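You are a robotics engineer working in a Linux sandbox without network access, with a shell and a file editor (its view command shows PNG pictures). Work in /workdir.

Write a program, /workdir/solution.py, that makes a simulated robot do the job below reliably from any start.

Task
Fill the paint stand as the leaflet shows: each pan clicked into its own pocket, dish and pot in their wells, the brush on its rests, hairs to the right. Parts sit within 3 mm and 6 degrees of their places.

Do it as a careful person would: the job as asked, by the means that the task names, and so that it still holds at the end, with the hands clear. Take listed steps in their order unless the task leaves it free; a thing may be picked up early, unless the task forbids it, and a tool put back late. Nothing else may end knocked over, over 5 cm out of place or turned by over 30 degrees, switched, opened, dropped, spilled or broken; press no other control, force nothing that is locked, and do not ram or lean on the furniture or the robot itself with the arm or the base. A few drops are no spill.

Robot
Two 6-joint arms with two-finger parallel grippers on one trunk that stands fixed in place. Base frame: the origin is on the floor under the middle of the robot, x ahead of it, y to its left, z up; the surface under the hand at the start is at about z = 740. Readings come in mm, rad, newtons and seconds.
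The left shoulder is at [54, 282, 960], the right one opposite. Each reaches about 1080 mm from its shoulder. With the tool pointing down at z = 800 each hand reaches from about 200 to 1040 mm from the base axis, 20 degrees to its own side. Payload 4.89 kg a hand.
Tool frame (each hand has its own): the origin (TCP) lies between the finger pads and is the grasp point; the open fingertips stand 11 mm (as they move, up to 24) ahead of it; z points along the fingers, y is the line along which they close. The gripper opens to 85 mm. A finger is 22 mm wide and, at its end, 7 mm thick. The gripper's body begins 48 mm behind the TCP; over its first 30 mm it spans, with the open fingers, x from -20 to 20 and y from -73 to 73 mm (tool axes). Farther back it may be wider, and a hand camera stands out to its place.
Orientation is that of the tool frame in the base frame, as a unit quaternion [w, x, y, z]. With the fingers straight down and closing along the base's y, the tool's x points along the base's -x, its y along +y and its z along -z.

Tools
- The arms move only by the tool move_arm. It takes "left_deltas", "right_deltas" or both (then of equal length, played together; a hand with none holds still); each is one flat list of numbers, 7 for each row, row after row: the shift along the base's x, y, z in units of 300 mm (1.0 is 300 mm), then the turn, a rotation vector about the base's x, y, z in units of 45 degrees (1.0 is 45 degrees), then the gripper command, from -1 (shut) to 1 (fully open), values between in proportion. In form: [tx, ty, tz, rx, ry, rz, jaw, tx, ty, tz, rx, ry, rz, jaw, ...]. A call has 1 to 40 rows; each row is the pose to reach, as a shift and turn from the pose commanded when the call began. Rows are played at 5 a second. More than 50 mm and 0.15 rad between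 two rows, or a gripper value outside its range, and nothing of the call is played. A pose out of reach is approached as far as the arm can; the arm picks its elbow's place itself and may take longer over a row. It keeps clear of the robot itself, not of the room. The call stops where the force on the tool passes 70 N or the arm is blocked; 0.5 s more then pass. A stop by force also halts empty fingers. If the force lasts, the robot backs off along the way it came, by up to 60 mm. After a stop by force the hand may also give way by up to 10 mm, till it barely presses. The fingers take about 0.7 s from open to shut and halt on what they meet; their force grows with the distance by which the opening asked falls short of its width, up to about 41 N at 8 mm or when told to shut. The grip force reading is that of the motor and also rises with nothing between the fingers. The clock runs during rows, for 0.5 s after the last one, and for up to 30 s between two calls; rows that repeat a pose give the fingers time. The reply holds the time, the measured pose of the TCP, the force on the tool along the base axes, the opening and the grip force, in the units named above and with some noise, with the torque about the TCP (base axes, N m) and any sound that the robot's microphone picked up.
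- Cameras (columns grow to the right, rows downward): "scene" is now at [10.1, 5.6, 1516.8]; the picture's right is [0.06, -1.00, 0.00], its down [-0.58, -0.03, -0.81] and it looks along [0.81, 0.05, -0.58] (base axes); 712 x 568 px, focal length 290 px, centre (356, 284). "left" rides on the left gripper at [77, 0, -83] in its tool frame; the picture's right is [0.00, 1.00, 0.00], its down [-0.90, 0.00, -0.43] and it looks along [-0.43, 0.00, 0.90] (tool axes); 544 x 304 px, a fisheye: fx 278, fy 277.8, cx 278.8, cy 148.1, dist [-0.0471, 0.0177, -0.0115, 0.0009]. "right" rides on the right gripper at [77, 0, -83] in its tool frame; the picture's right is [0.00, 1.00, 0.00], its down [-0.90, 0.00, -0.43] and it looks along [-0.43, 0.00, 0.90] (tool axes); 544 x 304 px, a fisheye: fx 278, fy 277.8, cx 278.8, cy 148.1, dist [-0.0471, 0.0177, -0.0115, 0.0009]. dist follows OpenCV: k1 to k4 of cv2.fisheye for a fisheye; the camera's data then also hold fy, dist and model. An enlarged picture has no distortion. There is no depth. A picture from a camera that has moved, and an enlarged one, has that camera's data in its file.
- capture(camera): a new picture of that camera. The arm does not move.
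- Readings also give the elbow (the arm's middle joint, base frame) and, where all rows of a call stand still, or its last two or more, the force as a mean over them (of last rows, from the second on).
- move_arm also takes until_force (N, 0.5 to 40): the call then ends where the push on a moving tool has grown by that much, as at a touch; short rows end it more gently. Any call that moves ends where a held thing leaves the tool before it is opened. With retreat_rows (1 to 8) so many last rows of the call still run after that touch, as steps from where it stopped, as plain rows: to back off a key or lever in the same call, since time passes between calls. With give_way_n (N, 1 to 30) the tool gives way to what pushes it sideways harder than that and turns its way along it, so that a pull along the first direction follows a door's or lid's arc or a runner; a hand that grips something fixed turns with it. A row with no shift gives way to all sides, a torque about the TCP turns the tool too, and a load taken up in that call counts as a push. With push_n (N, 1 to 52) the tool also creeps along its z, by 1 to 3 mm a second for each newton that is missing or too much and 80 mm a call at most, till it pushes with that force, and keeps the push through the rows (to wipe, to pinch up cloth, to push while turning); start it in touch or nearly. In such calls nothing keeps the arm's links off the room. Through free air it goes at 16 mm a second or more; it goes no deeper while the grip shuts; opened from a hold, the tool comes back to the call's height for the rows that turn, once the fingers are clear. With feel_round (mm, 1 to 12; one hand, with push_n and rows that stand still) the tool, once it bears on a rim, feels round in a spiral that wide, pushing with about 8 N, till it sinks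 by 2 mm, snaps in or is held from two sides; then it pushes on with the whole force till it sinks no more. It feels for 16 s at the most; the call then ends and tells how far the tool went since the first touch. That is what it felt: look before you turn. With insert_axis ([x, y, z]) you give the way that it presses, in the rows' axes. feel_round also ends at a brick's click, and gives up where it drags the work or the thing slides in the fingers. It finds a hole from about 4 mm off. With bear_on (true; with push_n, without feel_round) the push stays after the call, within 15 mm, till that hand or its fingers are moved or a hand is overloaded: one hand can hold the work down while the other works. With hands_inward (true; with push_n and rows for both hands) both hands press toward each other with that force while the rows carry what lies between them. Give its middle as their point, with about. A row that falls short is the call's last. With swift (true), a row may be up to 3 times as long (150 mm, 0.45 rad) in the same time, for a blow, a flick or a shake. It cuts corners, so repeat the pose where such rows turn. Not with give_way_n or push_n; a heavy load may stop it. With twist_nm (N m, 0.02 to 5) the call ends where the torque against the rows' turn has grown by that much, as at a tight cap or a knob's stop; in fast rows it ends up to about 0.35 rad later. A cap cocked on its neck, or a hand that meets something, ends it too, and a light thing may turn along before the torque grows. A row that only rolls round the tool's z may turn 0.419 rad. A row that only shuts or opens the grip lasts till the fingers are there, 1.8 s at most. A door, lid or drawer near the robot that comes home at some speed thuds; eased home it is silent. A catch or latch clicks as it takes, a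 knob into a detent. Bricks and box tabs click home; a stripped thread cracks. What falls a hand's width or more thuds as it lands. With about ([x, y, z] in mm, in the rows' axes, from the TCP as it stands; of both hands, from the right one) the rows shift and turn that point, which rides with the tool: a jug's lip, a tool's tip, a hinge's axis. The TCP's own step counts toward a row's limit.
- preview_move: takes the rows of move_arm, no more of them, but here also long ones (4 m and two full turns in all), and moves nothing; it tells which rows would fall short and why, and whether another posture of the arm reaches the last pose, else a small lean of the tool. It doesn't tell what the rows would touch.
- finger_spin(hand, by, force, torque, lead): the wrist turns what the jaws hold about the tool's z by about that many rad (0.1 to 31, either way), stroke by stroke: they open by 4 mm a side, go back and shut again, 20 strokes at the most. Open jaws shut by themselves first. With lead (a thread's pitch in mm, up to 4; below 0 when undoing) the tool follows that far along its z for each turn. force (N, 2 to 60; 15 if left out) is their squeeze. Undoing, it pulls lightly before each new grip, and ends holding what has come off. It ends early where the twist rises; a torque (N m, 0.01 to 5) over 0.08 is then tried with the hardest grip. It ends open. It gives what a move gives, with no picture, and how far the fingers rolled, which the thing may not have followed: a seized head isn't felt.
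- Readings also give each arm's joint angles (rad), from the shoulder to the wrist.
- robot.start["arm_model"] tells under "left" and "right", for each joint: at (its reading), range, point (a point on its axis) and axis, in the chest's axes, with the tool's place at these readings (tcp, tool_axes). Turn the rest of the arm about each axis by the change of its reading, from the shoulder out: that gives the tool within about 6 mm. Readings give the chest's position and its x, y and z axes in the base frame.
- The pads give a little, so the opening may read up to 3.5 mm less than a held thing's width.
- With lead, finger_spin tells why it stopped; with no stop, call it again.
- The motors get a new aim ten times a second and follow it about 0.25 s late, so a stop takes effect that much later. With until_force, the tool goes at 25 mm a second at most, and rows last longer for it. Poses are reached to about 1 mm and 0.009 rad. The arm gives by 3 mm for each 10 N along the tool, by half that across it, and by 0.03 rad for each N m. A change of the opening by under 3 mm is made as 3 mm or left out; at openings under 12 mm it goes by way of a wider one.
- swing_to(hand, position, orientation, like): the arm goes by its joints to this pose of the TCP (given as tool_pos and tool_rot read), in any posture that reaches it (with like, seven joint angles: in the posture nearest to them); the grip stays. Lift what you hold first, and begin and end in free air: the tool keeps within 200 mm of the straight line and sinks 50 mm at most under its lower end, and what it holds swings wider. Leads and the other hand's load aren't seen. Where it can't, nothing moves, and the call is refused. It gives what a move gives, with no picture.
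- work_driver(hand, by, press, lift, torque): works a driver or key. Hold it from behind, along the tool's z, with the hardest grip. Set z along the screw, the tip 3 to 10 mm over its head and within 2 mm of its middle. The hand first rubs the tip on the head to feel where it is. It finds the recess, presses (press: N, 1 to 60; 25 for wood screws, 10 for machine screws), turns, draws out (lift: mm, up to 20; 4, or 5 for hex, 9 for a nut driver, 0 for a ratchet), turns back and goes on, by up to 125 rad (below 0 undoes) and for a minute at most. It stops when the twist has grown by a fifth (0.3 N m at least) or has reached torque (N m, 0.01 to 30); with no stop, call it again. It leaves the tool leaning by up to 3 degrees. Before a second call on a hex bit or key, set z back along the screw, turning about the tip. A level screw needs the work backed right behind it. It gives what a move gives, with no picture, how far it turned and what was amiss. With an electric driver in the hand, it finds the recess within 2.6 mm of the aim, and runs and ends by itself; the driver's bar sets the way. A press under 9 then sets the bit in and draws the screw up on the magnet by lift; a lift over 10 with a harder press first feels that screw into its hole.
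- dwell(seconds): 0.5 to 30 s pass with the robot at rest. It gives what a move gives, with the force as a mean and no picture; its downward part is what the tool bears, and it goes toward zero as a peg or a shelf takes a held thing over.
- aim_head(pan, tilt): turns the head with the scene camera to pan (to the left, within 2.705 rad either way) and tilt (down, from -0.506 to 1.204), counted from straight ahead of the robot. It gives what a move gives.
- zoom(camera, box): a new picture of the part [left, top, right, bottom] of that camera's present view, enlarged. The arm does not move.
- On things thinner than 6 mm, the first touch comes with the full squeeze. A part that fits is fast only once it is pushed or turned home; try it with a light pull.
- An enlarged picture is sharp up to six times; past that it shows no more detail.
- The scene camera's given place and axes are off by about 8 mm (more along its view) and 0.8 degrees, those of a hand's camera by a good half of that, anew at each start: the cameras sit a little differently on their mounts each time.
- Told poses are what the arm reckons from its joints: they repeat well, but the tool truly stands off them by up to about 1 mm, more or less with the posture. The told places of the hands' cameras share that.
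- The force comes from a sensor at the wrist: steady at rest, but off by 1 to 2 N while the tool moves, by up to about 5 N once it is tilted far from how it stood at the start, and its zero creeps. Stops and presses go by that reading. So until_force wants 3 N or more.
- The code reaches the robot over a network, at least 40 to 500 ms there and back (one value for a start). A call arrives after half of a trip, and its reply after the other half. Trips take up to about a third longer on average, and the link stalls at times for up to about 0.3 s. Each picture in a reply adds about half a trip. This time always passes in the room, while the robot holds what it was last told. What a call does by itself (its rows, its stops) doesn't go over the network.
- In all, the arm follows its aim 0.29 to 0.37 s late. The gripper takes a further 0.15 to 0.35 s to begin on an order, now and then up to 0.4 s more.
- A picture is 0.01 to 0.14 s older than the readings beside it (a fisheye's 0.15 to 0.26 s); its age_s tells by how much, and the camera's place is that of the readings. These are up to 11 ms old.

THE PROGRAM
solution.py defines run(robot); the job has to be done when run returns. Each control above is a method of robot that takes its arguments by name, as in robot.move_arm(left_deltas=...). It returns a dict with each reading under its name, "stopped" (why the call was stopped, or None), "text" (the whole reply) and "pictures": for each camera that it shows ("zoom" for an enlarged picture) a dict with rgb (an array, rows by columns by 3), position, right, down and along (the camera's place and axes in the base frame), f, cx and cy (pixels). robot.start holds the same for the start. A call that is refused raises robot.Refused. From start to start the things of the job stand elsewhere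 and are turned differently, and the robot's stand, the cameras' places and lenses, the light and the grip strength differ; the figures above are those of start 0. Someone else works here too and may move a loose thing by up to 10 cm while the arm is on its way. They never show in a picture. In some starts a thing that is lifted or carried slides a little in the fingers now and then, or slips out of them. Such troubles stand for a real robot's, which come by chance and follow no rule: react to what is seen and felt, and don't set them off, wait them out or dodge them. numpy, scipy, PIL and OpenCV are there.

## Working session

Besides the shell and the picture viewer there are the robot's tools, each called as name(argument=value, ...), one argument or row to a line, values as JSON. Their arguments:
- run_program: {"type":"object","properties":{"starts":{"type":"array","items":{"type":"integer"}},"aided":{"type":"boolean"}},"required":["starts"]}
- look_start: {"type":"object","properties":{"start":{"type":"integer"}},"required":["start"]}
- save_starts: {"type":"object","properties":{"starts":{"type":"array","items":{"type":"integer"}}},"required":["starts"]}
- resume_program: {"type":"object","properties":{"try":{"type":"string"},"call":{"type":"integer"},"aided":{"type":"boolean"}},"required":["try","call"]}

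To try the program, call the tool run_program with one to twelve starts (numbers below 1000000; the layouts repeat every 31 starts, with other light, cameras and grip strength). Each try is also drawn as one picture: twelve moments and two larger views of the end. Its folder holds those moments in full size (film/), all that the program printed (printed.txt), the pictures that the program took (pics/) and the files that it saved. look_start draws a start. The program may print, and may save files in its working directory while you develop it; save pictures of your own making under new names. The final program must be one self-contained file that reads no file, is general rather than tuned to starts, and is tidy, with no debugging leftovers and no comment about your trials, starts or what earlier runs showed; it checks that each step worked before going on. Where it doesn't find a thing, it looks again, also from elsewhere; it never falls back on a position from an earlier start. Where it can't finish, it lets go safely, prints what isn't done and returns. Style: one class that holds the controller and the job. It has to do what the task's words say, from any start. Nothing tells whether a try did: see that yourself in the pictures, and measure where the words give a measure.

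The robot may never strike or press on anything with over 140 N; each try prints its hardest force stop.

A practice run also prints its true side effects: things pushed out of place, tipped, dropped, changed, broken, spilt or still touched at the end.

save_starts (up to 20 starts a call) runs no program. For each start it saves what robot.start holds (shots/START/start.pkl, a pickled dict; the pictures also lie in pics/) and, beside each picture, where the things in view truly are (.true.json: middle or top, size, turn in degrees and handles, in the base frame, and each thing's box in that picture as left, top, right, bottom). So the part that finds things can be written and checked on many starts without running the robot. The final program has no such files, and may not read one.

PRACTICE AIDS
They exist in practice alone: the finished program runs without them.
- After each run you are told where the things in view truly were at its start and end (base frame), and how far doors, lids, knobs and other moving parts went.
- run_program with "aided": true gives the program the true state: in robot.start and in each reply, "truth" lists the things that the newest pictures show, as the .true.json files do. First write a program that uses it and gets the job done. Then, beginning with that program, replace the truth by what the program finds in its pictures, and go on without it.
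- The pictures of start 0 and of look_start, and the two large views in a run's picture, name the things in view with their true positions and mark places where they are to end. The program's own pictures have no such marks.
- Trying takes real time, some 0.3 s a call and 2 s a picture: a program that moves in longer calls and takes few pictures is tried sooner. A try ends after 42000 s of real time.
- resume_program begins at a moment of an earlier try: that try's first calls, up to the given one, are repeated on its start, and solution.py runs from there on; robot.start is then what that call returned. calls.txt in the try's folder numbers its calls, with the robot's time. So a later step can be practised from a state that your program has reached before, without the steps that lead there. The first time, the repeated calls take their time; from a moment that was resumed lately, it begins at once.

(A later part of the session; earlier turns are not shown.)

run_program(
  starts=[31,32,33,34,35,36,37,38,39,40,41,42],
)

```text
start 31: the program ran to its end; ended at 621 s after 376 calls; force stops 0; side effects: none; picture: runs/021_start31/film.png
truly, at the start (base frame, mm): wooden paint stand middle [852.0, -36.0, 754.0], turned -86.0 degrees; enamel mixing dish middle [879.0, -280.0, 753.0], turned -90.0 degrees; enamel water pot middle [877.0, -380.0, 770.0], turned -94.0 degrees; red mop brush middle [766.0, -323.0, 759.0], turned -94.0 degrees; yellow paint pan middle [830.0, 185.0, 750.0], turned -135.0 degrees; orange paint pan middle [806.0, 351.0, 750.0], turned 96.0 degrees; red paint pan middle [911.0, 255.0, 750.0], turned -97.0 degrees; pink paint pan middle [755.0, 218.0, 750.0], turned 23.0 degrees; green paint pan middle [830.0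, 292.0, 750.0], turned 100.0 degrees; blue paint pan middle [908.0, 186.0, 750.0], turned 120.0 degrees; purple paint pan middle [781.0, 278.0, 750.0], turned -106.0 degrees; brown paint pan middle [921.0, 313.0, 750.0], turned -105.0 degrees; paint pan tray middle [846.0, 267.0, 746.0], turned -100.0 degrees; water pot tray middle [841.0, -327.0, 750.0], turned -94.0 degrees; yellow t-shirt middle [829.0, 562.0, 778.0], its own corners (two of the hem, then the upper outer ends) [[772.0, 566.0, 745.0], [810.0, 560.0, 745.0], [854.0, 466.0, 745.0], [782.0, 641.0, 745.0]], the middle of its top edge [924.0, 555.0, 745.0], 20% lying open; plywood shirt bin middle [830.0, 555.0, 765.0], turned -90.0 degrees
truly, at the end (base frame, mm): wooden paint stand middle [851.0, -34.0, 754.0], turned -87.0 degrees; enamel mixing dish middle [871.0, -64.0, 761.0], turned -87.0 degrees; enamel water pot middle [890.0, -125.0, 778.0], turned -78.0 degrees; red mop brush middle [795.0, -38.0, 767.0], turned -87.0 degrees; yellow paint pan middle [888.0, 73.0, 759.0], turned 93.0 degrees; orange paint pan middle [890.0, 47.0, 759.0], turned 93.0 degrees; red paint pan middle [891.0, 21.0, 759.0], turned 93.0 degrees; pink paint pan middle [893.0, -5.0, 759.0], turned -87.0 degrees; green paint pan middle [834.0, 69.0, 759.0], turned 93.0 degrees; blue paint pan middle [836.0, 44.0, 759.0], turned 93.0 degrees; purple paint pan middle [837.0, 18.0, 759.0], turned 93.0 degrees; brown paint pan middle [839.0, -8.0, 759.0], turned 93.0 degrees; yellow t-shirt middle [829.0, 562.0, 778.0], its own corners (two of the hem, then the upper outer ends) [[772.0, 566.0, 745.0], [810.0, 560.0, 745.0], [854.0, 466.0, 745.0], [782.0, 641.0, 745.0]], the middle of its top edge [924.0, 555.0, 745.0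], 20% lying open; plywood shirt bin middle [830.0, 555.0, 765.0], turned -90.0 degrees; water pot tray middle [840.0, -327.0, 750.0], turned -94.0 degrees
The stand is filled.

start 32: the program ran to its end; ended at 655 s after 394 calls; force stops 0; side effects: none; picture: runs/021_start32/film.png
truly, at the start (base frame, mm): wooden paint stand middle [853.0, -3.0, 754.0], turned -13.0 degrees; enamel mixing dish middle [877.0, -270.0, 753.0], turned -97.0 degrees; enamel water pot middle [863.0, -369.0, 770.0], turned -101.0 degrees; red mop brush middle [759.0, -301.0, 759.0], turned -101.0 degrees; yellow paint pan middle [845.0, 182.0, 750.0], turned -90.0 degrees; orange paint pan middle [757.0, 323.0, 750.0], turned 2.0 degrees; red paint pan middle [911.0, 240.0, 750.0], turned -87.0 degrees; pink paint pan middle [801.0, 152.0, 750.0], turned 83.0 degrees; green paint pan middle [867.0, 328.0, 750.0], turned 89.0 degrees; blue paint pan middle [942.0, 178.0, 750.0], turned -11.0 degrees; purple paint pan middle [823.0, 247.0, 750.0], turned -156.0 degrees; brown paint pan middle [911.0, 298.0, 750.0], turned -95.0 degrees; water pot tray middle [833.0, -313.0, 750.0], turned -101.0 degrees; paint pan tray middle [845.0, 240.0, 746.0], turned -90.0 degrees
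truly, at the end (base frame, mm): wooden paint stand middle [849.0, -3.0, 754.0], turned -14.0 degrees; enamel mixing dish middle [882.0, 7.0, 761.0], turned -14.0 degrees; enamel water pot middle [948.0, 8.0, 778.0], turned -72.0 degrees; red mop brush middle [836.0, -58.0, 767.0], turned -14.0 degrees; yellow paint pan middle [757.0, 63.0, 759.0], turned -14.0 degrees; orange paint pan middle [783.0, 57.0, 759.0], turned -14.0 degrees; red paint pan middle [808.0, 51.0, 759.0], turned -14.0 degrees; pink paint pan middle [833.0, 45.0, 759.0], turned 167.0 degrees; green paint pan middle [745.0, 11.0, 759.0], turned -14.0 degrees; blue paint pan middle [770.0, 4.0, 759.0], turned -14.0 degrees; purple paint pan middle [795.0, -2.0, 759.0], turned 166.0 degrees; brown paint pan middle [821.0, -8.0, 759.0], turned 167.0 degrees; yellow t-shirt middle [829.0, 562.0, 778.0], its own corners (two of the hem, then the upper outer ends) [[772.0, 566.0, 745.0], [810.0, 560.0, 745.0], [854.0, 466.0, 745.0], [782.0, 641.0, 745.0]], the middle of its top edge [924.0, 555.0, 745.0], 20% lying open; plywood shirt bin middle [830.0, 555.0, 765.0], turned -90.0 degrees; water pot tray middle [833.0, -313.0, 750.0], turned -101.0 degrees
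The stand is filled.

start 33: the program ran to its end; ended at 671 s after 415 calls; force stops 0; side effects: none; picture: runs/021_start33/film.png
truly, at the start (base frame, mm): wooden paint stand middle [862.0, 96.0, 754.0], turned -178.0 degrees; enamel mixing dish middle [924.0, -191.0, 753.0], turned -90.0 degrees; enamel water pot middle [922.0, -291.0, 770.0], turned -94.0 degrees; red mop brush middle [810.0, -235.0, 759.0], turned -94.0 degrees; yellow paint pan middle [879.0, 311.0, 750.0], turned -44.0 degrees; orange paint pan middle [811.0, 362.0, 750.0], turned -144.0 degrees; red paint pan middle [926.0, 338.0, 750.0], turned -62.0 degrees; pink paint pan middle [835.0, 264.0, 750.0], turned -78.0 degrees; green paint pan middle [881.0, 389.0, 750.0], turned -73.0 degrees; blue paint pan middle [981.0, 286.0, 750.0], turned 97.0 degrees; purple paint pan middle [825.0, 321.0, 750.0], turned -86.0 degrees; brown paint pan middle [926.0, 404.0, 750.0], turned 133.0 degrees; paint pan tray middle [890.0, 332.0, 746.0], turned -80.0 degrees; yellow t-shirt middle [879.0, 662.0, 778.0], its own corners (two of the hem, then the upper outer ends) [[822.0, 666.0, 745.0], [860.0, 660.0, 745.0], [904.0, 566.0, 745.0], [832.0, 741.0, 745.0]], the middle of its top edge [974.0, 655.0, 745.0], 20% lying open; plywood shirt bin middle [880.0, 655.0, 765.0], turned -90.0 degrees
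truly, at the end (base frame, mm): wooden paint stand middle [860.0, 97.0, 754.0], turned -177.0 degrees; enamel mixing dish middle [832.0, 79.0, 761.0], turned 3.0 degrees; enamel water pot middle [767.0, 59.0, 778.0], turned -53.0 degrees; red mop brush middle [855.0, 153.0, 767.0], turned -177.0 degrees; yellow paint pan middle [966.0, 59.0, 759.0], turned 3.0 degrees; orange paint pan middle [940.0, 58.0, 759.0], turned -178.0 degrees; red paint pan middle [914.0, 57.0, 759.0], turned 3.0 degrees; pink paint pan middle [888.0, 55.0, 759.0], turned 3.0 degrees; green paint pan middle [963.0, 113.0, 759.0], turned 3.0 degrees; blue paint pan middle [937.0, 112.0, 759.0], turned -177.0 degrees; purple paint pan middle [911.0, 110.0, 759.0], turned 3.0 degrees; brown paint pan middle [885.0, 109.0, 759.0], turned -177.0 degrees
truly, parts that move: brown mailer front wall turns from 90 (shut) to 0 (open) degrees: 0 at the start, 0 to 0 on the way, 0 at the end
pink pan: it is gone
green pan: it slipped out of the fingers
The stand is filled.

start 34: the program ran to its end; ended at 628 s after 394 calls; force stops 0; side effects: none; picture: runs/021_start34/film.png
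truly, at the start (base frame, mm): wooden paint stand middle [853.0, -44.0, 754.0], turned -87.0 degrees; enamel mixing dish middle [858.0, -291.0, 753.0], turned -82.0 degrees; enamel water pot middle [869.0, -390.0, 770.0], turned -86.0 degrees; red mop brush middle [751.0, -349.0, 759.0], turned -86.0 degrees; yellow paint pan middle [837.0, 202.0, 750.0], turned -2.0 degrees; orange paint pan middle [805.0, 300.0, 750.0], turned -101.0 degrees; red paint pan middle [867.0, 249.0, 750.0], turned -167.0 degrees; pink paint pan middle [752.0, 183.0, 750.0], turned -49.0 degrees; green paint pan middle [852.0, 302.0, 750.0], turned -95.0 degrees; blue paint pan middle [919.0, 202.0, 750.0], turned -74.0 degrees; purple paint pan middle [775.0, 260.0, 750.0], turned -108.0 degrees; brown paint pan middle [916.0, 288.0, 750.0], turned -107.0 degrees; water pot tray middle [826.0, -343.0, 750.0], turned -86.0 degrees; paint pan tray middle [839.0, 245.0, 746.0], turned -102.0 degrees
truly, at the end (base frame, mm): wooden paint stand middle [851.0, -42.0, 754.0], turned -87.0 degrees; enamel mixing dish middle [871.0, -72.0, 761.0], turned -87.0 degrees; enamel water pot middle [890.0, -133.0, 778.0], turned -70.0 degrees; red mop brush middle [795.0, -46.0, 767.0], turned -87.0 degrees; yellow paint pan middle [888.0, 65.0, 759.0], turned -87.0 degrees; orange paint pan middle [889.0, 39.0, 759.0], turned 93.0 degrees; red paint pan middle [891.0, 13.0, 759.0], turned 93.0 degrees; pink paint pan middle [892.0, -13.0, 759.0], turned -87.0 degrees; green paint pan middle [834.0, 62.0, 759.0], turned 93.0 degrees; blue paint pan middle [836.0, 36.0, 759.0], turned -87.0 degrees; purple paint pan middle [837.0, 10.0, 759.0], turned 93.0 degrees; brown paint pan middle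 [839.0, -16.0, 759.0], turned 93.0 degrees; yellow t-shirt middle [829.0, 562.0, 778.0], its own corners (two of the hem, then the upper outer ends) [[772.0, 566.0, 745.0], [810.0, 560.0, 745.0], [854.0, 466.0, 745.0], [782.0, 641.0, 745.0]], the middle of its top edge [924.0, 555.0, 745.0], 20% lying open; water pot tray middle [826.0, -343.0, 750.0], turned -86.0 degrees; plywood shirt bin middle [830.0, 555.0, 765.0], turned -90.0 degrees
The stand is filled.

start 35: the program ran to its end; ended at 606 s after 374 calls; force stops 0; side effects: none; picture: runs/021_start35/film.png
truly, at the start (base frame, mm): wooden paint stand middle [883.0, 23.0, 754.0], turned 4.0 degrees; enamel mixing dish middle [886.0, -260.0, 753.0], turned -93.0 degrees; enamel water pot middle [878.0, -360.0, 770.0], turned -97.0 degrees; red mop brush middle [770.0, -297.0, 759.0], turned -97.0 degrees; yellow paint pan middle [869.0, 185.0, 750.0], turned 78.0 degrees; orange paint pan middle [797.0, 279.0, 750.0], turned -154.0 degrees; red paint pan middle [919.0, 241.0, 750.0], turned -88.0 degrees; pink paint pan middle [759.0, 183.0, 750.0], turned 95.0 degrees; green paint pan middle [879.0, 314.0, 750.0], turned 5.0 degrees; blue paint pan middle [917.0, 183.0, 750.0], turned -86.0 degrees; purple paint pan middle [843.0, 263.0, 750.0], turned -43.0 degrees; brown paint pan middle [946.0, 307.0, 750.0], turned -177.0 degrees
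truly, at the end (base frame, mm): wooden paint stand middle [881.0, 23.0, 754.0], turned 4.0 degrees; enamel mixing dish middle [910.0, 41.0, 761.0], turned 4.0 degrees; enamel water pot middle [973.0, 63.0, 778.0], turned -66.0 degrees; red mop brush middle [886.0, -33.0, 767.0], turned 4.0 degrees; yellow paint pan middle [774.0, 58.0, 759.0], turned 4.0 degrees; orange paint pan middle [800.0, 60.0, 759.0], turned -176.0 degrees; red paint pan middle [826.0, 62.0, 759.0], turned 4.0 degrees; pink paint pan middle [852.0, 64.0, 759.0], turned -176.0 degrees; green paint pan middle [778.0, 4.0, 759.0], turned 4.0 degrees; blue paint pan middle [804.0, 6.0, 759.0], turned 4.0 degrees; purple paint pan middle [830.0, 8.0, 759.0], turned 4.0 degrees; brown paint pan middle [856.0, 10.0, 759.0], turned -176.0 degrees; yellow t-shirt middle [829.0, 562.0, 778.0], its own corners (two of the hem, then the upper outer ends) [[772.0, 566.0, 745.0], [810.0, 560.0, 745.0], [854.0, 466.0, 745.0], [782.0, 641.0, 745.0]], the middle of its top edge [924.0, 555.0, 745.0], 20% lying open; plywood shirt bin middle [830.0, 555.0, 765.0], turned -90.0 degrees; water pot tray middle [845.0, -305.0, 750.0], turned -97.0 degrees
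The stand is filled.

start 36: the program ran to its end; ended at 618 s after 372 calls; force stops 0; side effects: none; picture: runs/021_start36/film.png
truly, at the start (base frame, mm): wooden paint stand middle [934.0, -28.0, 754.0], turned 176.0 degrees; enamel mixing dish middle [906.0, -240.0, 753.0], turned -73.0 degrees; enamel water pot middle [933.0, -337.0, 770.0], turned -77.0 degrees; red mop brush middle [810.0, -314.0, 759.0], turned -77.0 degrees; yellow paint pan middle [891.0, 257.0, 750.0], turned -94.0 degrees; orange paint pan middle [875.0, 400.0, 750.0], turned 91.0 degrees; red paint pan middle [961.0, 311.0, 750.0], turned -91.0 degrees; pink paint pan middle [826.0, 261.0, 750.0], turned -92.0 degrees; green paint pan middle [889.0, 331.0, 750.0], turned 64.0 degrees; blue paint pan middle [937.0, 229.0, 750.0], turned 10.0 degrees; purple paint pan middle [829.0, 319.0, 750.0], turned -100.0 degrees; brown paint pan middle [965.0, 368.0, 750.0], turned -99.0 degrees; paint pan tray middle [895.0, 315.0, 746.0], turned -94.0 degrees
truly, at the end (base frame, mm): wooden paint stand middle [920.0, -33.0, 754.0], turned 176.0 degrees; enamel mixing dish middle [890.0, -49.0, 761.0], turned -4.0 degrees; enamel water pot middle [824.0, -60.0, 778.0], turned -56.0 degrees; red mop brush middle [922.0, 23.0, 767.0], turned 176.0 degrees; yellow paint pan middle [1020.0, -83.0, 759.0], turned 176.0 degrees; orange paint pan middle [994.0, -82.0, 759.0], turned -4.0 degrees; red paint pan middle [969.0, -80.0, 759.0], turned 176.0 degrees; pink paint pan middle [943.0, -78.0, 759.0], turned -4.0 degrees; green paint pan middle [1024.0, -30.0, 759.0], turned -4.0 degrees; blue paint pan middle [998.0, -28.0, 759.0], turned -4.0 degrees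; purple paint pan middle [972.0, -26.0, 759.0], turned 176.0 degrees; brown paint pan middle [947.0, -24.0, 759.0], turned 176.0 degrees
truly, parts that move: brown mailer front wall turns from 90 (shut) to 0 (open) degrees: 0 at the start, 0 to 0 on the way, 0 at the end
The stand is filled.

start 37: the program ran to its end; ended at 678 s after 389 calls; force stops 0; side effects: none; picture: runs/021_start37/film.png
truly, at the start (base frame, mm): wooden paint stand middle [821.0, -14.0, 754.0], turned 165.0 degrees; enamel mixing dish middle [885.0, -299.0, 753.0], turned -101.0 degrees; enamel water pot middle [863.0, -396.0, 770.0], turned -105.0 degrees; red mop brush middle [765.0, -319.0, 759.0], turned -105.0 degrees; yellow paint pan middle [849.0, 156.0, 750.0], turned -111.0 degrees; orange paint pan middle [741.0, 321.0, 750.0], turned 3.0 degrees; red paint pan middle [912.0, 221.0, 750.0], turned 87.0 degrees; pink paint pan middle [776.0, 183.0, 750.0], turned -87.0 degrees; green paint pan middle [860.0, 286.0, 750.0], turned -125.0 degrees; blue paint pan middle [909.0, 162.0, 750.0], turned 105.0 degrees; purple paint pan middle [794.0, 247.0, 750.0], turned -64.0 degrees; brown paint pan middle [924.0, 280.0, 750.0], turned 61.0 degrees; water pot tray middle [838.0, -338.0, 750.0], turned -105.0 degrees
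truly, at the end (base frame, mm): wooden paint stand middle [820.0, -12.0, 754.0], turned 166.0 degrees; enamel mixing dish middle [787.0, -23.0, 761.0], turned -15.0 degrees; enamel water pot middle [720.0, -21.0, 778.0], turned -48.0 degrees; red mop brush middle [832.0, 42.0, 767.0], turned 166.0 degrees; yellow paint pan middle [910.0, -80.0, 759.0], turned 166.0 degrees; orange paint pan middle [885.0, -73.0, 759.0], turned -14.0 degrees; red paint pan middle [859.0, -67.0, 759.0], turned 166.0 degrees; pink paint pan middle [834.0, -61.0, 759.0], turned -14.0 degrees; green paint pan middle [923.0, -28.0, 759.0], turned 166.0 degrees; blue paint pan middle [898.0, -21.0, 759.0], turned 166.0 degrees; purple paint pan middle [873.0, -15.0, 759.0], turned -14.0 degrees; brown paint pan middle [847.0, -8.0, 759.0], turned -14.0 degrees; yellow t-shirt middle [829.0, 562.0, 778.0], its own corners (two of the hem, then the upper outer ends) [[772.0, 566.0, 745.0], [810.0, 560.0, 745.0], [854.0, 466.0, 745.0], [782.0, 641.0, 745.0]], the middle of its top edge [924.0, 555.0, 745.0], 20% lying open; plywood shirt bin middle [830.0, 555.0, 765.0], turned -90.0 degrees; water pot tray middle [837.0, -337.0, 750.0], turned -105.0 degrees
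The stand is filled.

start 38: the program ran to its end; ended at 620 s after 415 calls; force stops 0; side effects: none; picture: runs/021_start38/film.png
truly, at the start (base frame, mm): wooden paint stand middle [856.0, -81.0, 754.0], turned 142.0 degrees; enamel mixing dish middle [925.0, -332.0, 753.0], turned -91.0 degrees; enamel water pot middle [920.0, -432.0, 770.0], turned -95.0 degrees; red mop brush middle [810.0, -373.0, 759.0], turned -95.0 degrees; yellow paint pan middle [875.0, 146.0, 750.0], turned 6.0 degrees; orange paint pan middle [817.0, 242.0, 750.0], turned -81.0 degrees; red paint pan middle [953.0, 177.0, 750.0], turned 8.0 degrees; pink paint pan middle [826.0, 108.0, 750.0], turned -141.0 degrees; green paint pan middle [868.0, 229.0, 750.0], turned 17.0 degrees; blue paint pan middle [959.0, 138.0, 750.0], turned -80.0 degrees; purple paint pan middle [797.0, 193.0, 750.0], turned -174.0 degrees; brown paint pan middle [948.0, 254.0, 750.0], turned -90.0 degrees; water pot tray middle [885.0, -379.0, 750.0], turned -95.0 degrees; yellow t-shirt middle [879.0, 512.0, 778.0], its own corners (two of the hem, then the upper outer ends) [[822.0, 516.0, 745.0], [860.0, 510.0, 745.0], [904.0, 416.0, 745.0], [832.0, 591.0, 745.0]], the middle of its top edge [974.0, 505.0, 745.0], 20% lying open; plywood shirt bin middle [880.0, 505.0, 765.0], turned -90.0 degrees; paint pan tray middle [888.0, 190.0, 746.0], turned -85.0 degrees
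truly, at the end (base frame, mm): wooden paint stand middle [853.0, -81.0, 754.0], turned 143.0 degrees; enamel mixing dish middle [821.0, -76.0, 761.0], turned -37.0 degrees; enamel water pot middle [757.0, -51.0, 778.0], turned -71.0 degrees; red mop brush middle [886.0, -36.0, 767.0], turned 143.0 degrees; yellow paint pan middle [910.0, -178.0, 759.0], turned -37.0 degrees; orange paint pan middle [889.0, -162.0, 759.0], turned -37.0 degrees; red paint pan middle [869.0, -147.0, 759.0], turned -37.0 degrees; pink paint pan middle [848.0, -131.0, 759.0], turned 142.0 degrees; green paint pan middle [943.0, -135.0, 759.0], turned -37.0 degrees; blue paint pan middle [922.0, -119.0, 759.0], turned -37.0 degrees; purple paint pan middle [901.0, -104.0, 759.0], turned 143.0 degrees; brown paint pan middle [881.0, -88.0, 759.0], turned -37.0 degrees; yellow t-shirt middle [879.0, 512.0, 778.0], its own corners (two of the hem, then the upper outer ends) [[822.0, 516.0, 745.0], [860.0, 510.0, 745.0], [904.0, 416.0, 745.0], [832.0, 591.0, 745.0]], the middle of its top edge [974.0, 505.0, 745.0], 20% lying open
truly, parts that move: brown mailer front wall turns from 90 (shut) to 0 (open) degrees: 0 at the start, 0 to 0 on the way, 0 at the end
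yellow pan: the stand has moved
The stand is filled.

start 39: the program ran to its end; ended at 600 s after 369 calls; force stops 0; side effects: none; picture: runs/021_start39/film.png
truly, at the start (base frame, mm): wooden paint stand middle [921.0, 87.0, 754.0], turned -178.0 degrees; enamel mixing dish middle [909.0, -174.0, 753.0], turned -83.0 degrees; enamel water pot middle [919.0, -273.0, 770.0], turned -87.0 degrees; red mop brush middle [802.0, -231.0, 759.0], turned -87.0 degrees; yellow paint pan middle [895.0, 282.0, 750.0], turned -90.0 degrees; orange paint pan middle [845.0, 413.0, 750.0], turned -45.0 degrees; red paint pan middle [974.0, 341.0, 750.0], turned -42.0 degrees; pink paint pan middle [825.0, 309.0, 750.0], turned 4.0 degrees; green paint pan middle [895.0, 398.0, 750.0], turned -83.0 degrees; blue paint pan middle [961.0, 282.0, 750.0], turned -85.0 degrees; purple paint pan middle [879.0, 345.0, 750.0], turned -10.0 degrees; brown paint pan middle [944.0, 383.0, 750.0], turned -92.0 degrees; paint pan tray middle [895.0, 340.0, 746.0], turned -90.0 degrees
truly, at the end (base frame, mm): wooden paint stand middle [920.0, 87.0, 754.0], turned -179.0 degrees; enamel mixing dish middle [892.0, 69.0, 761.0], turned 1.0 degrees; enamel water pot middle [827.0, 51.0, 778.0], turned -62.0 degrees; red mop brush middle [917.0, 143.0, 767.0], turned -179.0 degrees; yellow paint pan middle [1025.0, 46.0, 759.0], turned 1.0 degrees; orange paint pan middle [999.0, 46.0, 759.0], turned 1.0 degrees; red paint pan middle [973.0, 45.0, 759.0], turned 1.0 degrees; pink paint pan middle [947.0, 45.0, 759.0], turned 1.0 degrees; green paint pan middle [1024.0, 100.0, 759.0], turned -179.0 degrees; blue paint pan middle [998.0, 100.0, 759.0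], turned 1.0 degrees; purple paint pan middle [972.0, 99.0, 759.0], turned 1.0 degrees; brown paint pan middle [946.0, 99.0, 759.0], turned -179.0 degrees
truly, parts that move: brown mailer front wall turns from 90 (shut) to 0 (open) degrees: 0 at the start, 0 to 0 on the way, 0 at the end
orange pan: it is gone
The stand is filled.

start 40: the program ran to its end; ended at 619 s after 386 calls; force stops 0; side effects: none; picture: runs/021_start40/film.png
truly, at the start (base frame, mm): wooden paint stand middle [867.0, -73.0, 754.0], turned -178.0 degrees; enamel mixing dish middle [862.0, -313.0, 753.0], turned -91.0 degrees; enamel water pot middle [858.0, -413.0, 770.0], turned -95.0 degrees; red mop brush middle [748.0, -354.0, 759.0], turned -95.0 degrees; yellow paint pan middle [834.0, 198.0, 750.0], turned -129.0 degrees; orange paint pan middle [798.0, 294.0, 750.0], turned -96.0 degrees; red paint pan middle [934.0, 205.0, 750.0], turned 120.0 degrees; pink paint pan middle [778.0, 179.0, 750.0], turned -98.0 degrees; green paint pan middle [868.0, 295.0, 750.0], turned 41.0 degrees; blue paint pan middle [900.0, 136.0, 750.0], turned -140.0 degrees; purple paint pan middle [777.0, 254.0, 750.0], turned 133.0 degrees; brown paint pan middle [928.0, 271.0, 750.0], turned -105.0 degrees; paint pan tray middle [853.0, 225.0, 746.0], turned -100.0 degrees; water pot tray middle [822.0, -360.0, 750.0], turned -95.0 degrees
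truly, at the end (base frame, mm): wooden paint stand middle [865.0, -71.0, 754.0], turned -177.0 degrees; enamel mixing dish middle [837.0, -91.0, 761.0], turned 3.0 degrees; enamel water pot middle [772.0, -110.0, 778.0], turned -60.0 degrees; red mop brush middle [860.0, -15.0, 767.0], turned -177.0 degrees; yellow paint pan middle [971.0, -109.0, 759.0], turned -177.0 degrees; orange paint pan middle [945.0, -110.0, 759.0], turned -177.0 degrees; red paint pan middle [919.0, -112.0, 759.0], turned -177.0 degrees; pink paint pan middle [893.0, -113.0, 759.0], turned 3.0 degrees; green paint pan middle [968.0, -55.0, 759.0], turned 3.0 degrees; blue paint pan middle [942.0, -56.0, 759.0], turned -177.0 degrees; purple paint pan middle [916.0, -58.0, 759.0], turned -177.0 degrees; brown paint pan middle [890.0, -59.0, 759.0], turned -177.0 degrees; yellow t-shirt middle [829.0, 512.0, 778.0], its own corners (two of the hem, then the upper outer ends) [[772.0, 516.0, 745.0], [810.0, 510.0, 745.0], [854.0, 416.0, 745.0], [782.0, 591.0, 745.0]], the middle of its top edge [924.0, 505.0, 745.0], 20% lying open; water pot tray middle [822.0, -360.0, 750.0], turned -95.0 degrees; plywood shirt bin middle [830.0, 505.0, 765.0], turned -90.0 degrees
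The stand is filled.

start 41: the program ran to its end; ended at 583 s after 370 calls; force stops 0; side effects: none; picture: runs/021_start41/film.png
truly, at the start (base frame, mm): wooden paint stand middle [808.0, 36.0, 754.0], turned 20.0 degrees; enamel mixing dish middle [863.0, -209.0, 753.0], turned -75.0 degrees; enamel water pot middle [888.0, -306.0, 770.0], turned -79.0 degrees; red mop brush middle [766.0, -281.0, 759.0], turned -79.0 degrees; yellow paint pan middle [836.0, 250.0, 750.0], turned -99.0 degrees; orange paint pan middle [779.0, 360.0, 750.0], turned 166.0 degrees; red paint pan middle [938.0, 292.0, 750.0], turned 0.0 degrees; pink paint pan middle [790.0, 278.0, 750.0], turned -77.0 degrees; green paint pan middle [826.0, 365.0, 750.0], turned 57.0 degrees; blue paint pan middle [902.0, 226.0, 750.0], turned -19.0 degrees; purple paint pan middle [780.0, 318.0, 750.0], turned -105.0 degrees; brown paint pan middle [897.0, 317.0, 750.0], turned 171.0 degrees; water pot tray middle [839.0, -265.0, 750.0], turned -79.0 degrees; paint pan tray middle [845.0, 307.0, 746.0], turned -99.0 degrees
truly, at the end (base frame, mm): wooden paint stand middle [806.0, 36.0, 754.0], turned 20.0 degrees; enamel mixing dish middle [828.0, 62.0, 761.0], turned 20.0 degrees; enamel water pot middle [883.0, 100.0, 778.0], turned -59.0 degrees; red mop brush middle [827.0, -16.0, 767.0], turned 20.0 degrees; yellow paint pan middle [694.0, 40.0, 759.0], turned -160.0 degrees; orange paint pan middle [718.0, 49.0, 759.0], turned -160.0 degrees; red paint pan middle [743.0, 58.0, 759.0], turned 20.0 degrees; pink paint pan middle [767.0, 67.0, 759.0], turned 20.0 degrees; green paint pan middle [713.0, -11.0, 759.0], turned 20.0 degrees; blue paint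 pan middle [737.0, -2.0, 759.0], turned 20.0 degrees; purple paint pan middle [761.0, 7.0, 759.0], turned -160.0 degrees; brown paint pan middle [786.0, 16.0, 759.0], turned -160.0 degrees; yellow t-shirt middle [829.0, 612.0, 778.0], its own corners (two of the hem, then the upper outer ends) [[772.0, 616.0, 745.0], [810.0, 610.0, 745.0], [854.0, 516.0, 745.0], [782.0, 691.0, 745.0]], the middle of its top edge [924.0, 605.0, 745.0], 20% lying open; paint pan tray middle [845.0, 307.0, 746.0], turned -99.0 degrees; plywood shirt bin middle [830.0, 605.0, 765.0], turned -90.0 degrees
yellow pan: the stand has moved
The stand is filled.

start 42: the program ran to its end; ended at 668 s after 418 calls; force stops 0; side effects: none; picture: runs/021_start42/film.png
truly, at the start (base frame, mm): wooden paint stand middle [811.0, -80.0, 754.0], turned -118.0 degrees; enamel mixing dish middle [859.0, -339.0, 753.0], turned -84.0 degrees; enamel water pot middle [867.0, -439.0, 770.0], turned -88.0 degrees; red mop brush middle [750.0, -394.0, 759.0], turned -88.0 degrees; yellow paint pan middle [852.0, 129.0, 750.0], turned -90.0 degrees; orange paint pan middle [757.0, 258.0, 750.0], turned 13.0 degrees; red paint pan middle [941.0, 189.0, 750.0], turned -118.0 degrees; pink paint pan middle [786.0, 129.0, 750.0], turned -88.0 degrees; green paint pan middle [841.0, 207.0, 750.0], turned -142.0 degrees; blue paint pan middle [893.0, 123.0, 750.0], turned 170.0 degrees; purple paint pan middle [756.0, 170.0, 750.0], turned 20.0 degrees; brown paint pan middle [919.0, 244.0, 750.0], turned -95.0 degrees; paint pan tray middle [852.0, 187.0, 746.0], turned -90.0 degrees; water pot tray middle [825.0, -390.0, 750.0], turned -88.0 degrees
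truly, at the end (base frame, mm): wooden paint stand middle [800.0, -104.0, 754.0], turned -116.0 degrees; enamel mixing dish middle [803.0, -139.0, 761.0], turned -118.0 degrees; enamel water pot middle [789.0, -203.0, 778.0], turned -78.0 degrees; red mop brush middle [750.0, -80.0, 767.0], turned -116.0 degrees; yellow paint pan middle [885.0, -30.0, 759.0], turned 64.0 degrees; orange paint pan middle [873.0, -53.0, 759.0], turned 64.0 degrees; red paint pan middle [862.0, -77.0, 759.0], turned -116.0 degrees; pink paint pan middle [850.0, -100.0, 759.0], turned 64.0 degrees; green paint pan middle [836.0, -6.0, 759.0], turned -116.0 degrees; blue paint pan middle [825.0, -30.0, 759.0], turned -116.0 degrees; purple paint pan middle [813.0, -53.0, 759.0], turned 64.0 degrees; brown paint pan middle [802.0, -76.0, 759.0], turned -116.0 degrees; yellow t-shirt middle [829.0, 512.0, 778.0], its own corners (two of the hem, then the upper outer ends) [[772.0, 516.0, 745.0], [810.0, 510.0, 745.0], [854.0, 416.0, 745.0], [782.0, 591.0, 745.0]], the middle of its top edge [924.0, 505.0, 745.0], 20% lying open; water pot tray middle [825.0, -390.0, 750.0], turned -88.0 degrees; plywood shirt bin middle [830.0, 505.0, 765.0], turned -90.0 degrees
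yellow pan: the stand has moved
The stand is filled.
```

```bash
cd /workdir && wc -l solution.py && ls runs | tail -15 && python -c "import ast;ast.parse(open('solution.py').read());print('ok')" && grep -n "open(\|imwrite\|pickle\|truth\|np.save" solution.py
```

```text
1387 solution.py
020_start26
020_start29
020_start30
021_start31
021_start32
021_start33
021_start34
021_start35
021_start36
021_start37
021_start38
021_start39
021_start40
021_start41
021_start42
ok
```

View /workdir/runs/021_start33/film.png

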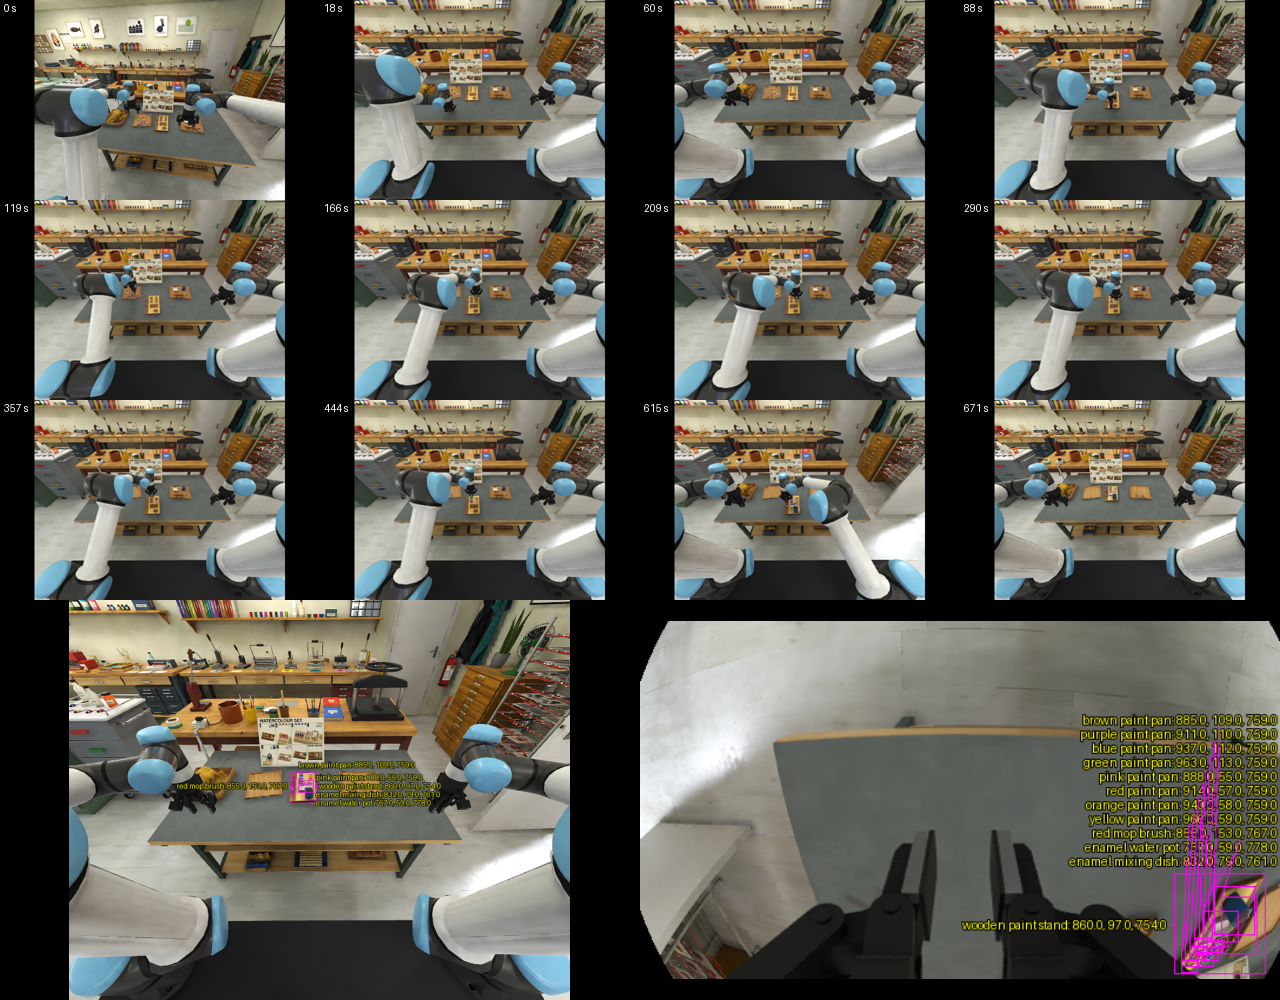

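```bash
cd /workdir && ls; ls dev; ls runs | tr '\n' ' '; ls runs/021_start33 runs/021_start33/film; ls runs/021_start33/pics | head -40; ls shots | tr '\n' ' '
```

```text
dev
pics
runs
shots
solution.py
start0
a.png
b.png
b1.py
base.py
body.py
build.sh
cs.pkl
ed.py
geo.py
hook.py
inj.py
lg.py
mkres.py
mont.py
p1.py
p1_v18.py
p2.py
p2_v18.py
pic.py
reach.py
rp.py
sm.sh
sm2.sh
sol.py
summ.py
t.py
t1.py
t10.py
t11.py
t12.py
t13.py
t14.py
t15.py
t16.py
t17.py
t18.py
t2.py
t3.py
t4.py
t5.py
t6.py
t7.py
t8.py
t9.py
tr.py
vt.py
x_res.py
x_short.py
003_start0 004_start0 005_start12 006_start10 007_start10 008_start12 009_start12 010_start0 011_start0 012_start0 013_start0 014_start1 014_start2 014_start3 014_start4 015_start10 015_start11 015_start12 015_start5 015_start6 015_start7 015_start8 015_start9 016_start10 017_start13 017_start14 017_start15 017_start16 017_start17 017_start18 017_start19 017_start20 017_start21 018_start22 018_start23 018_start24 018_start25 019_start26 019_start27 019_start28 020_start26 020_start29 020_start30 021_start31 021_start32 021_start33 021_start34 021_start35 021_start36 021_start37 021_start38 021_start39 021_start40 021_start41 021_start42 runs/021_start33:
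calls.txt
film
film.png
pics
printed.txt
solution.py

runs/021_start33/film:
00_0s.png
01_18s.png
02_60s.png
03_88s.png
04_119s.png
05_166s.png
06_209s.png
07_290s.png
08_357s.png
09_444s.png
10_615s.png
11_671s.png
000_left.json
000_left.png
000_right.json
000_right.png
000_scene.json
000_scene.png
002_scene.json
002_scene.png
006_zoom.json
006_zoom.png
007_zoom.json
007_zoom.png
008_zoom.json
008_zoom.png
009_zoom.json
009_zoom.png
010_zoom.json
010_zoom.png
011_zoom.json
011_zoom.png
020_zoom.json
020_zoom.png
022_zoom.json
022_zoom.png
025_zoom.json
025_zoom.png
027_zoom.json
027_zoom.png
031_zoom.json
031_zoom.png
034_zoom.json
034_zoom.png
036_zoom.json
036_zoom.png
039_zoom.json
039_zoom.png
042_zoom.json
042_zoom.png
043_zoom.json
043_zoom.png
0 1 10 11 12 13 14 15 16 17 18 19 2 20 21 22 23 24 25 26 27 28 29 3 30 4 5 6 7 8 9 
```

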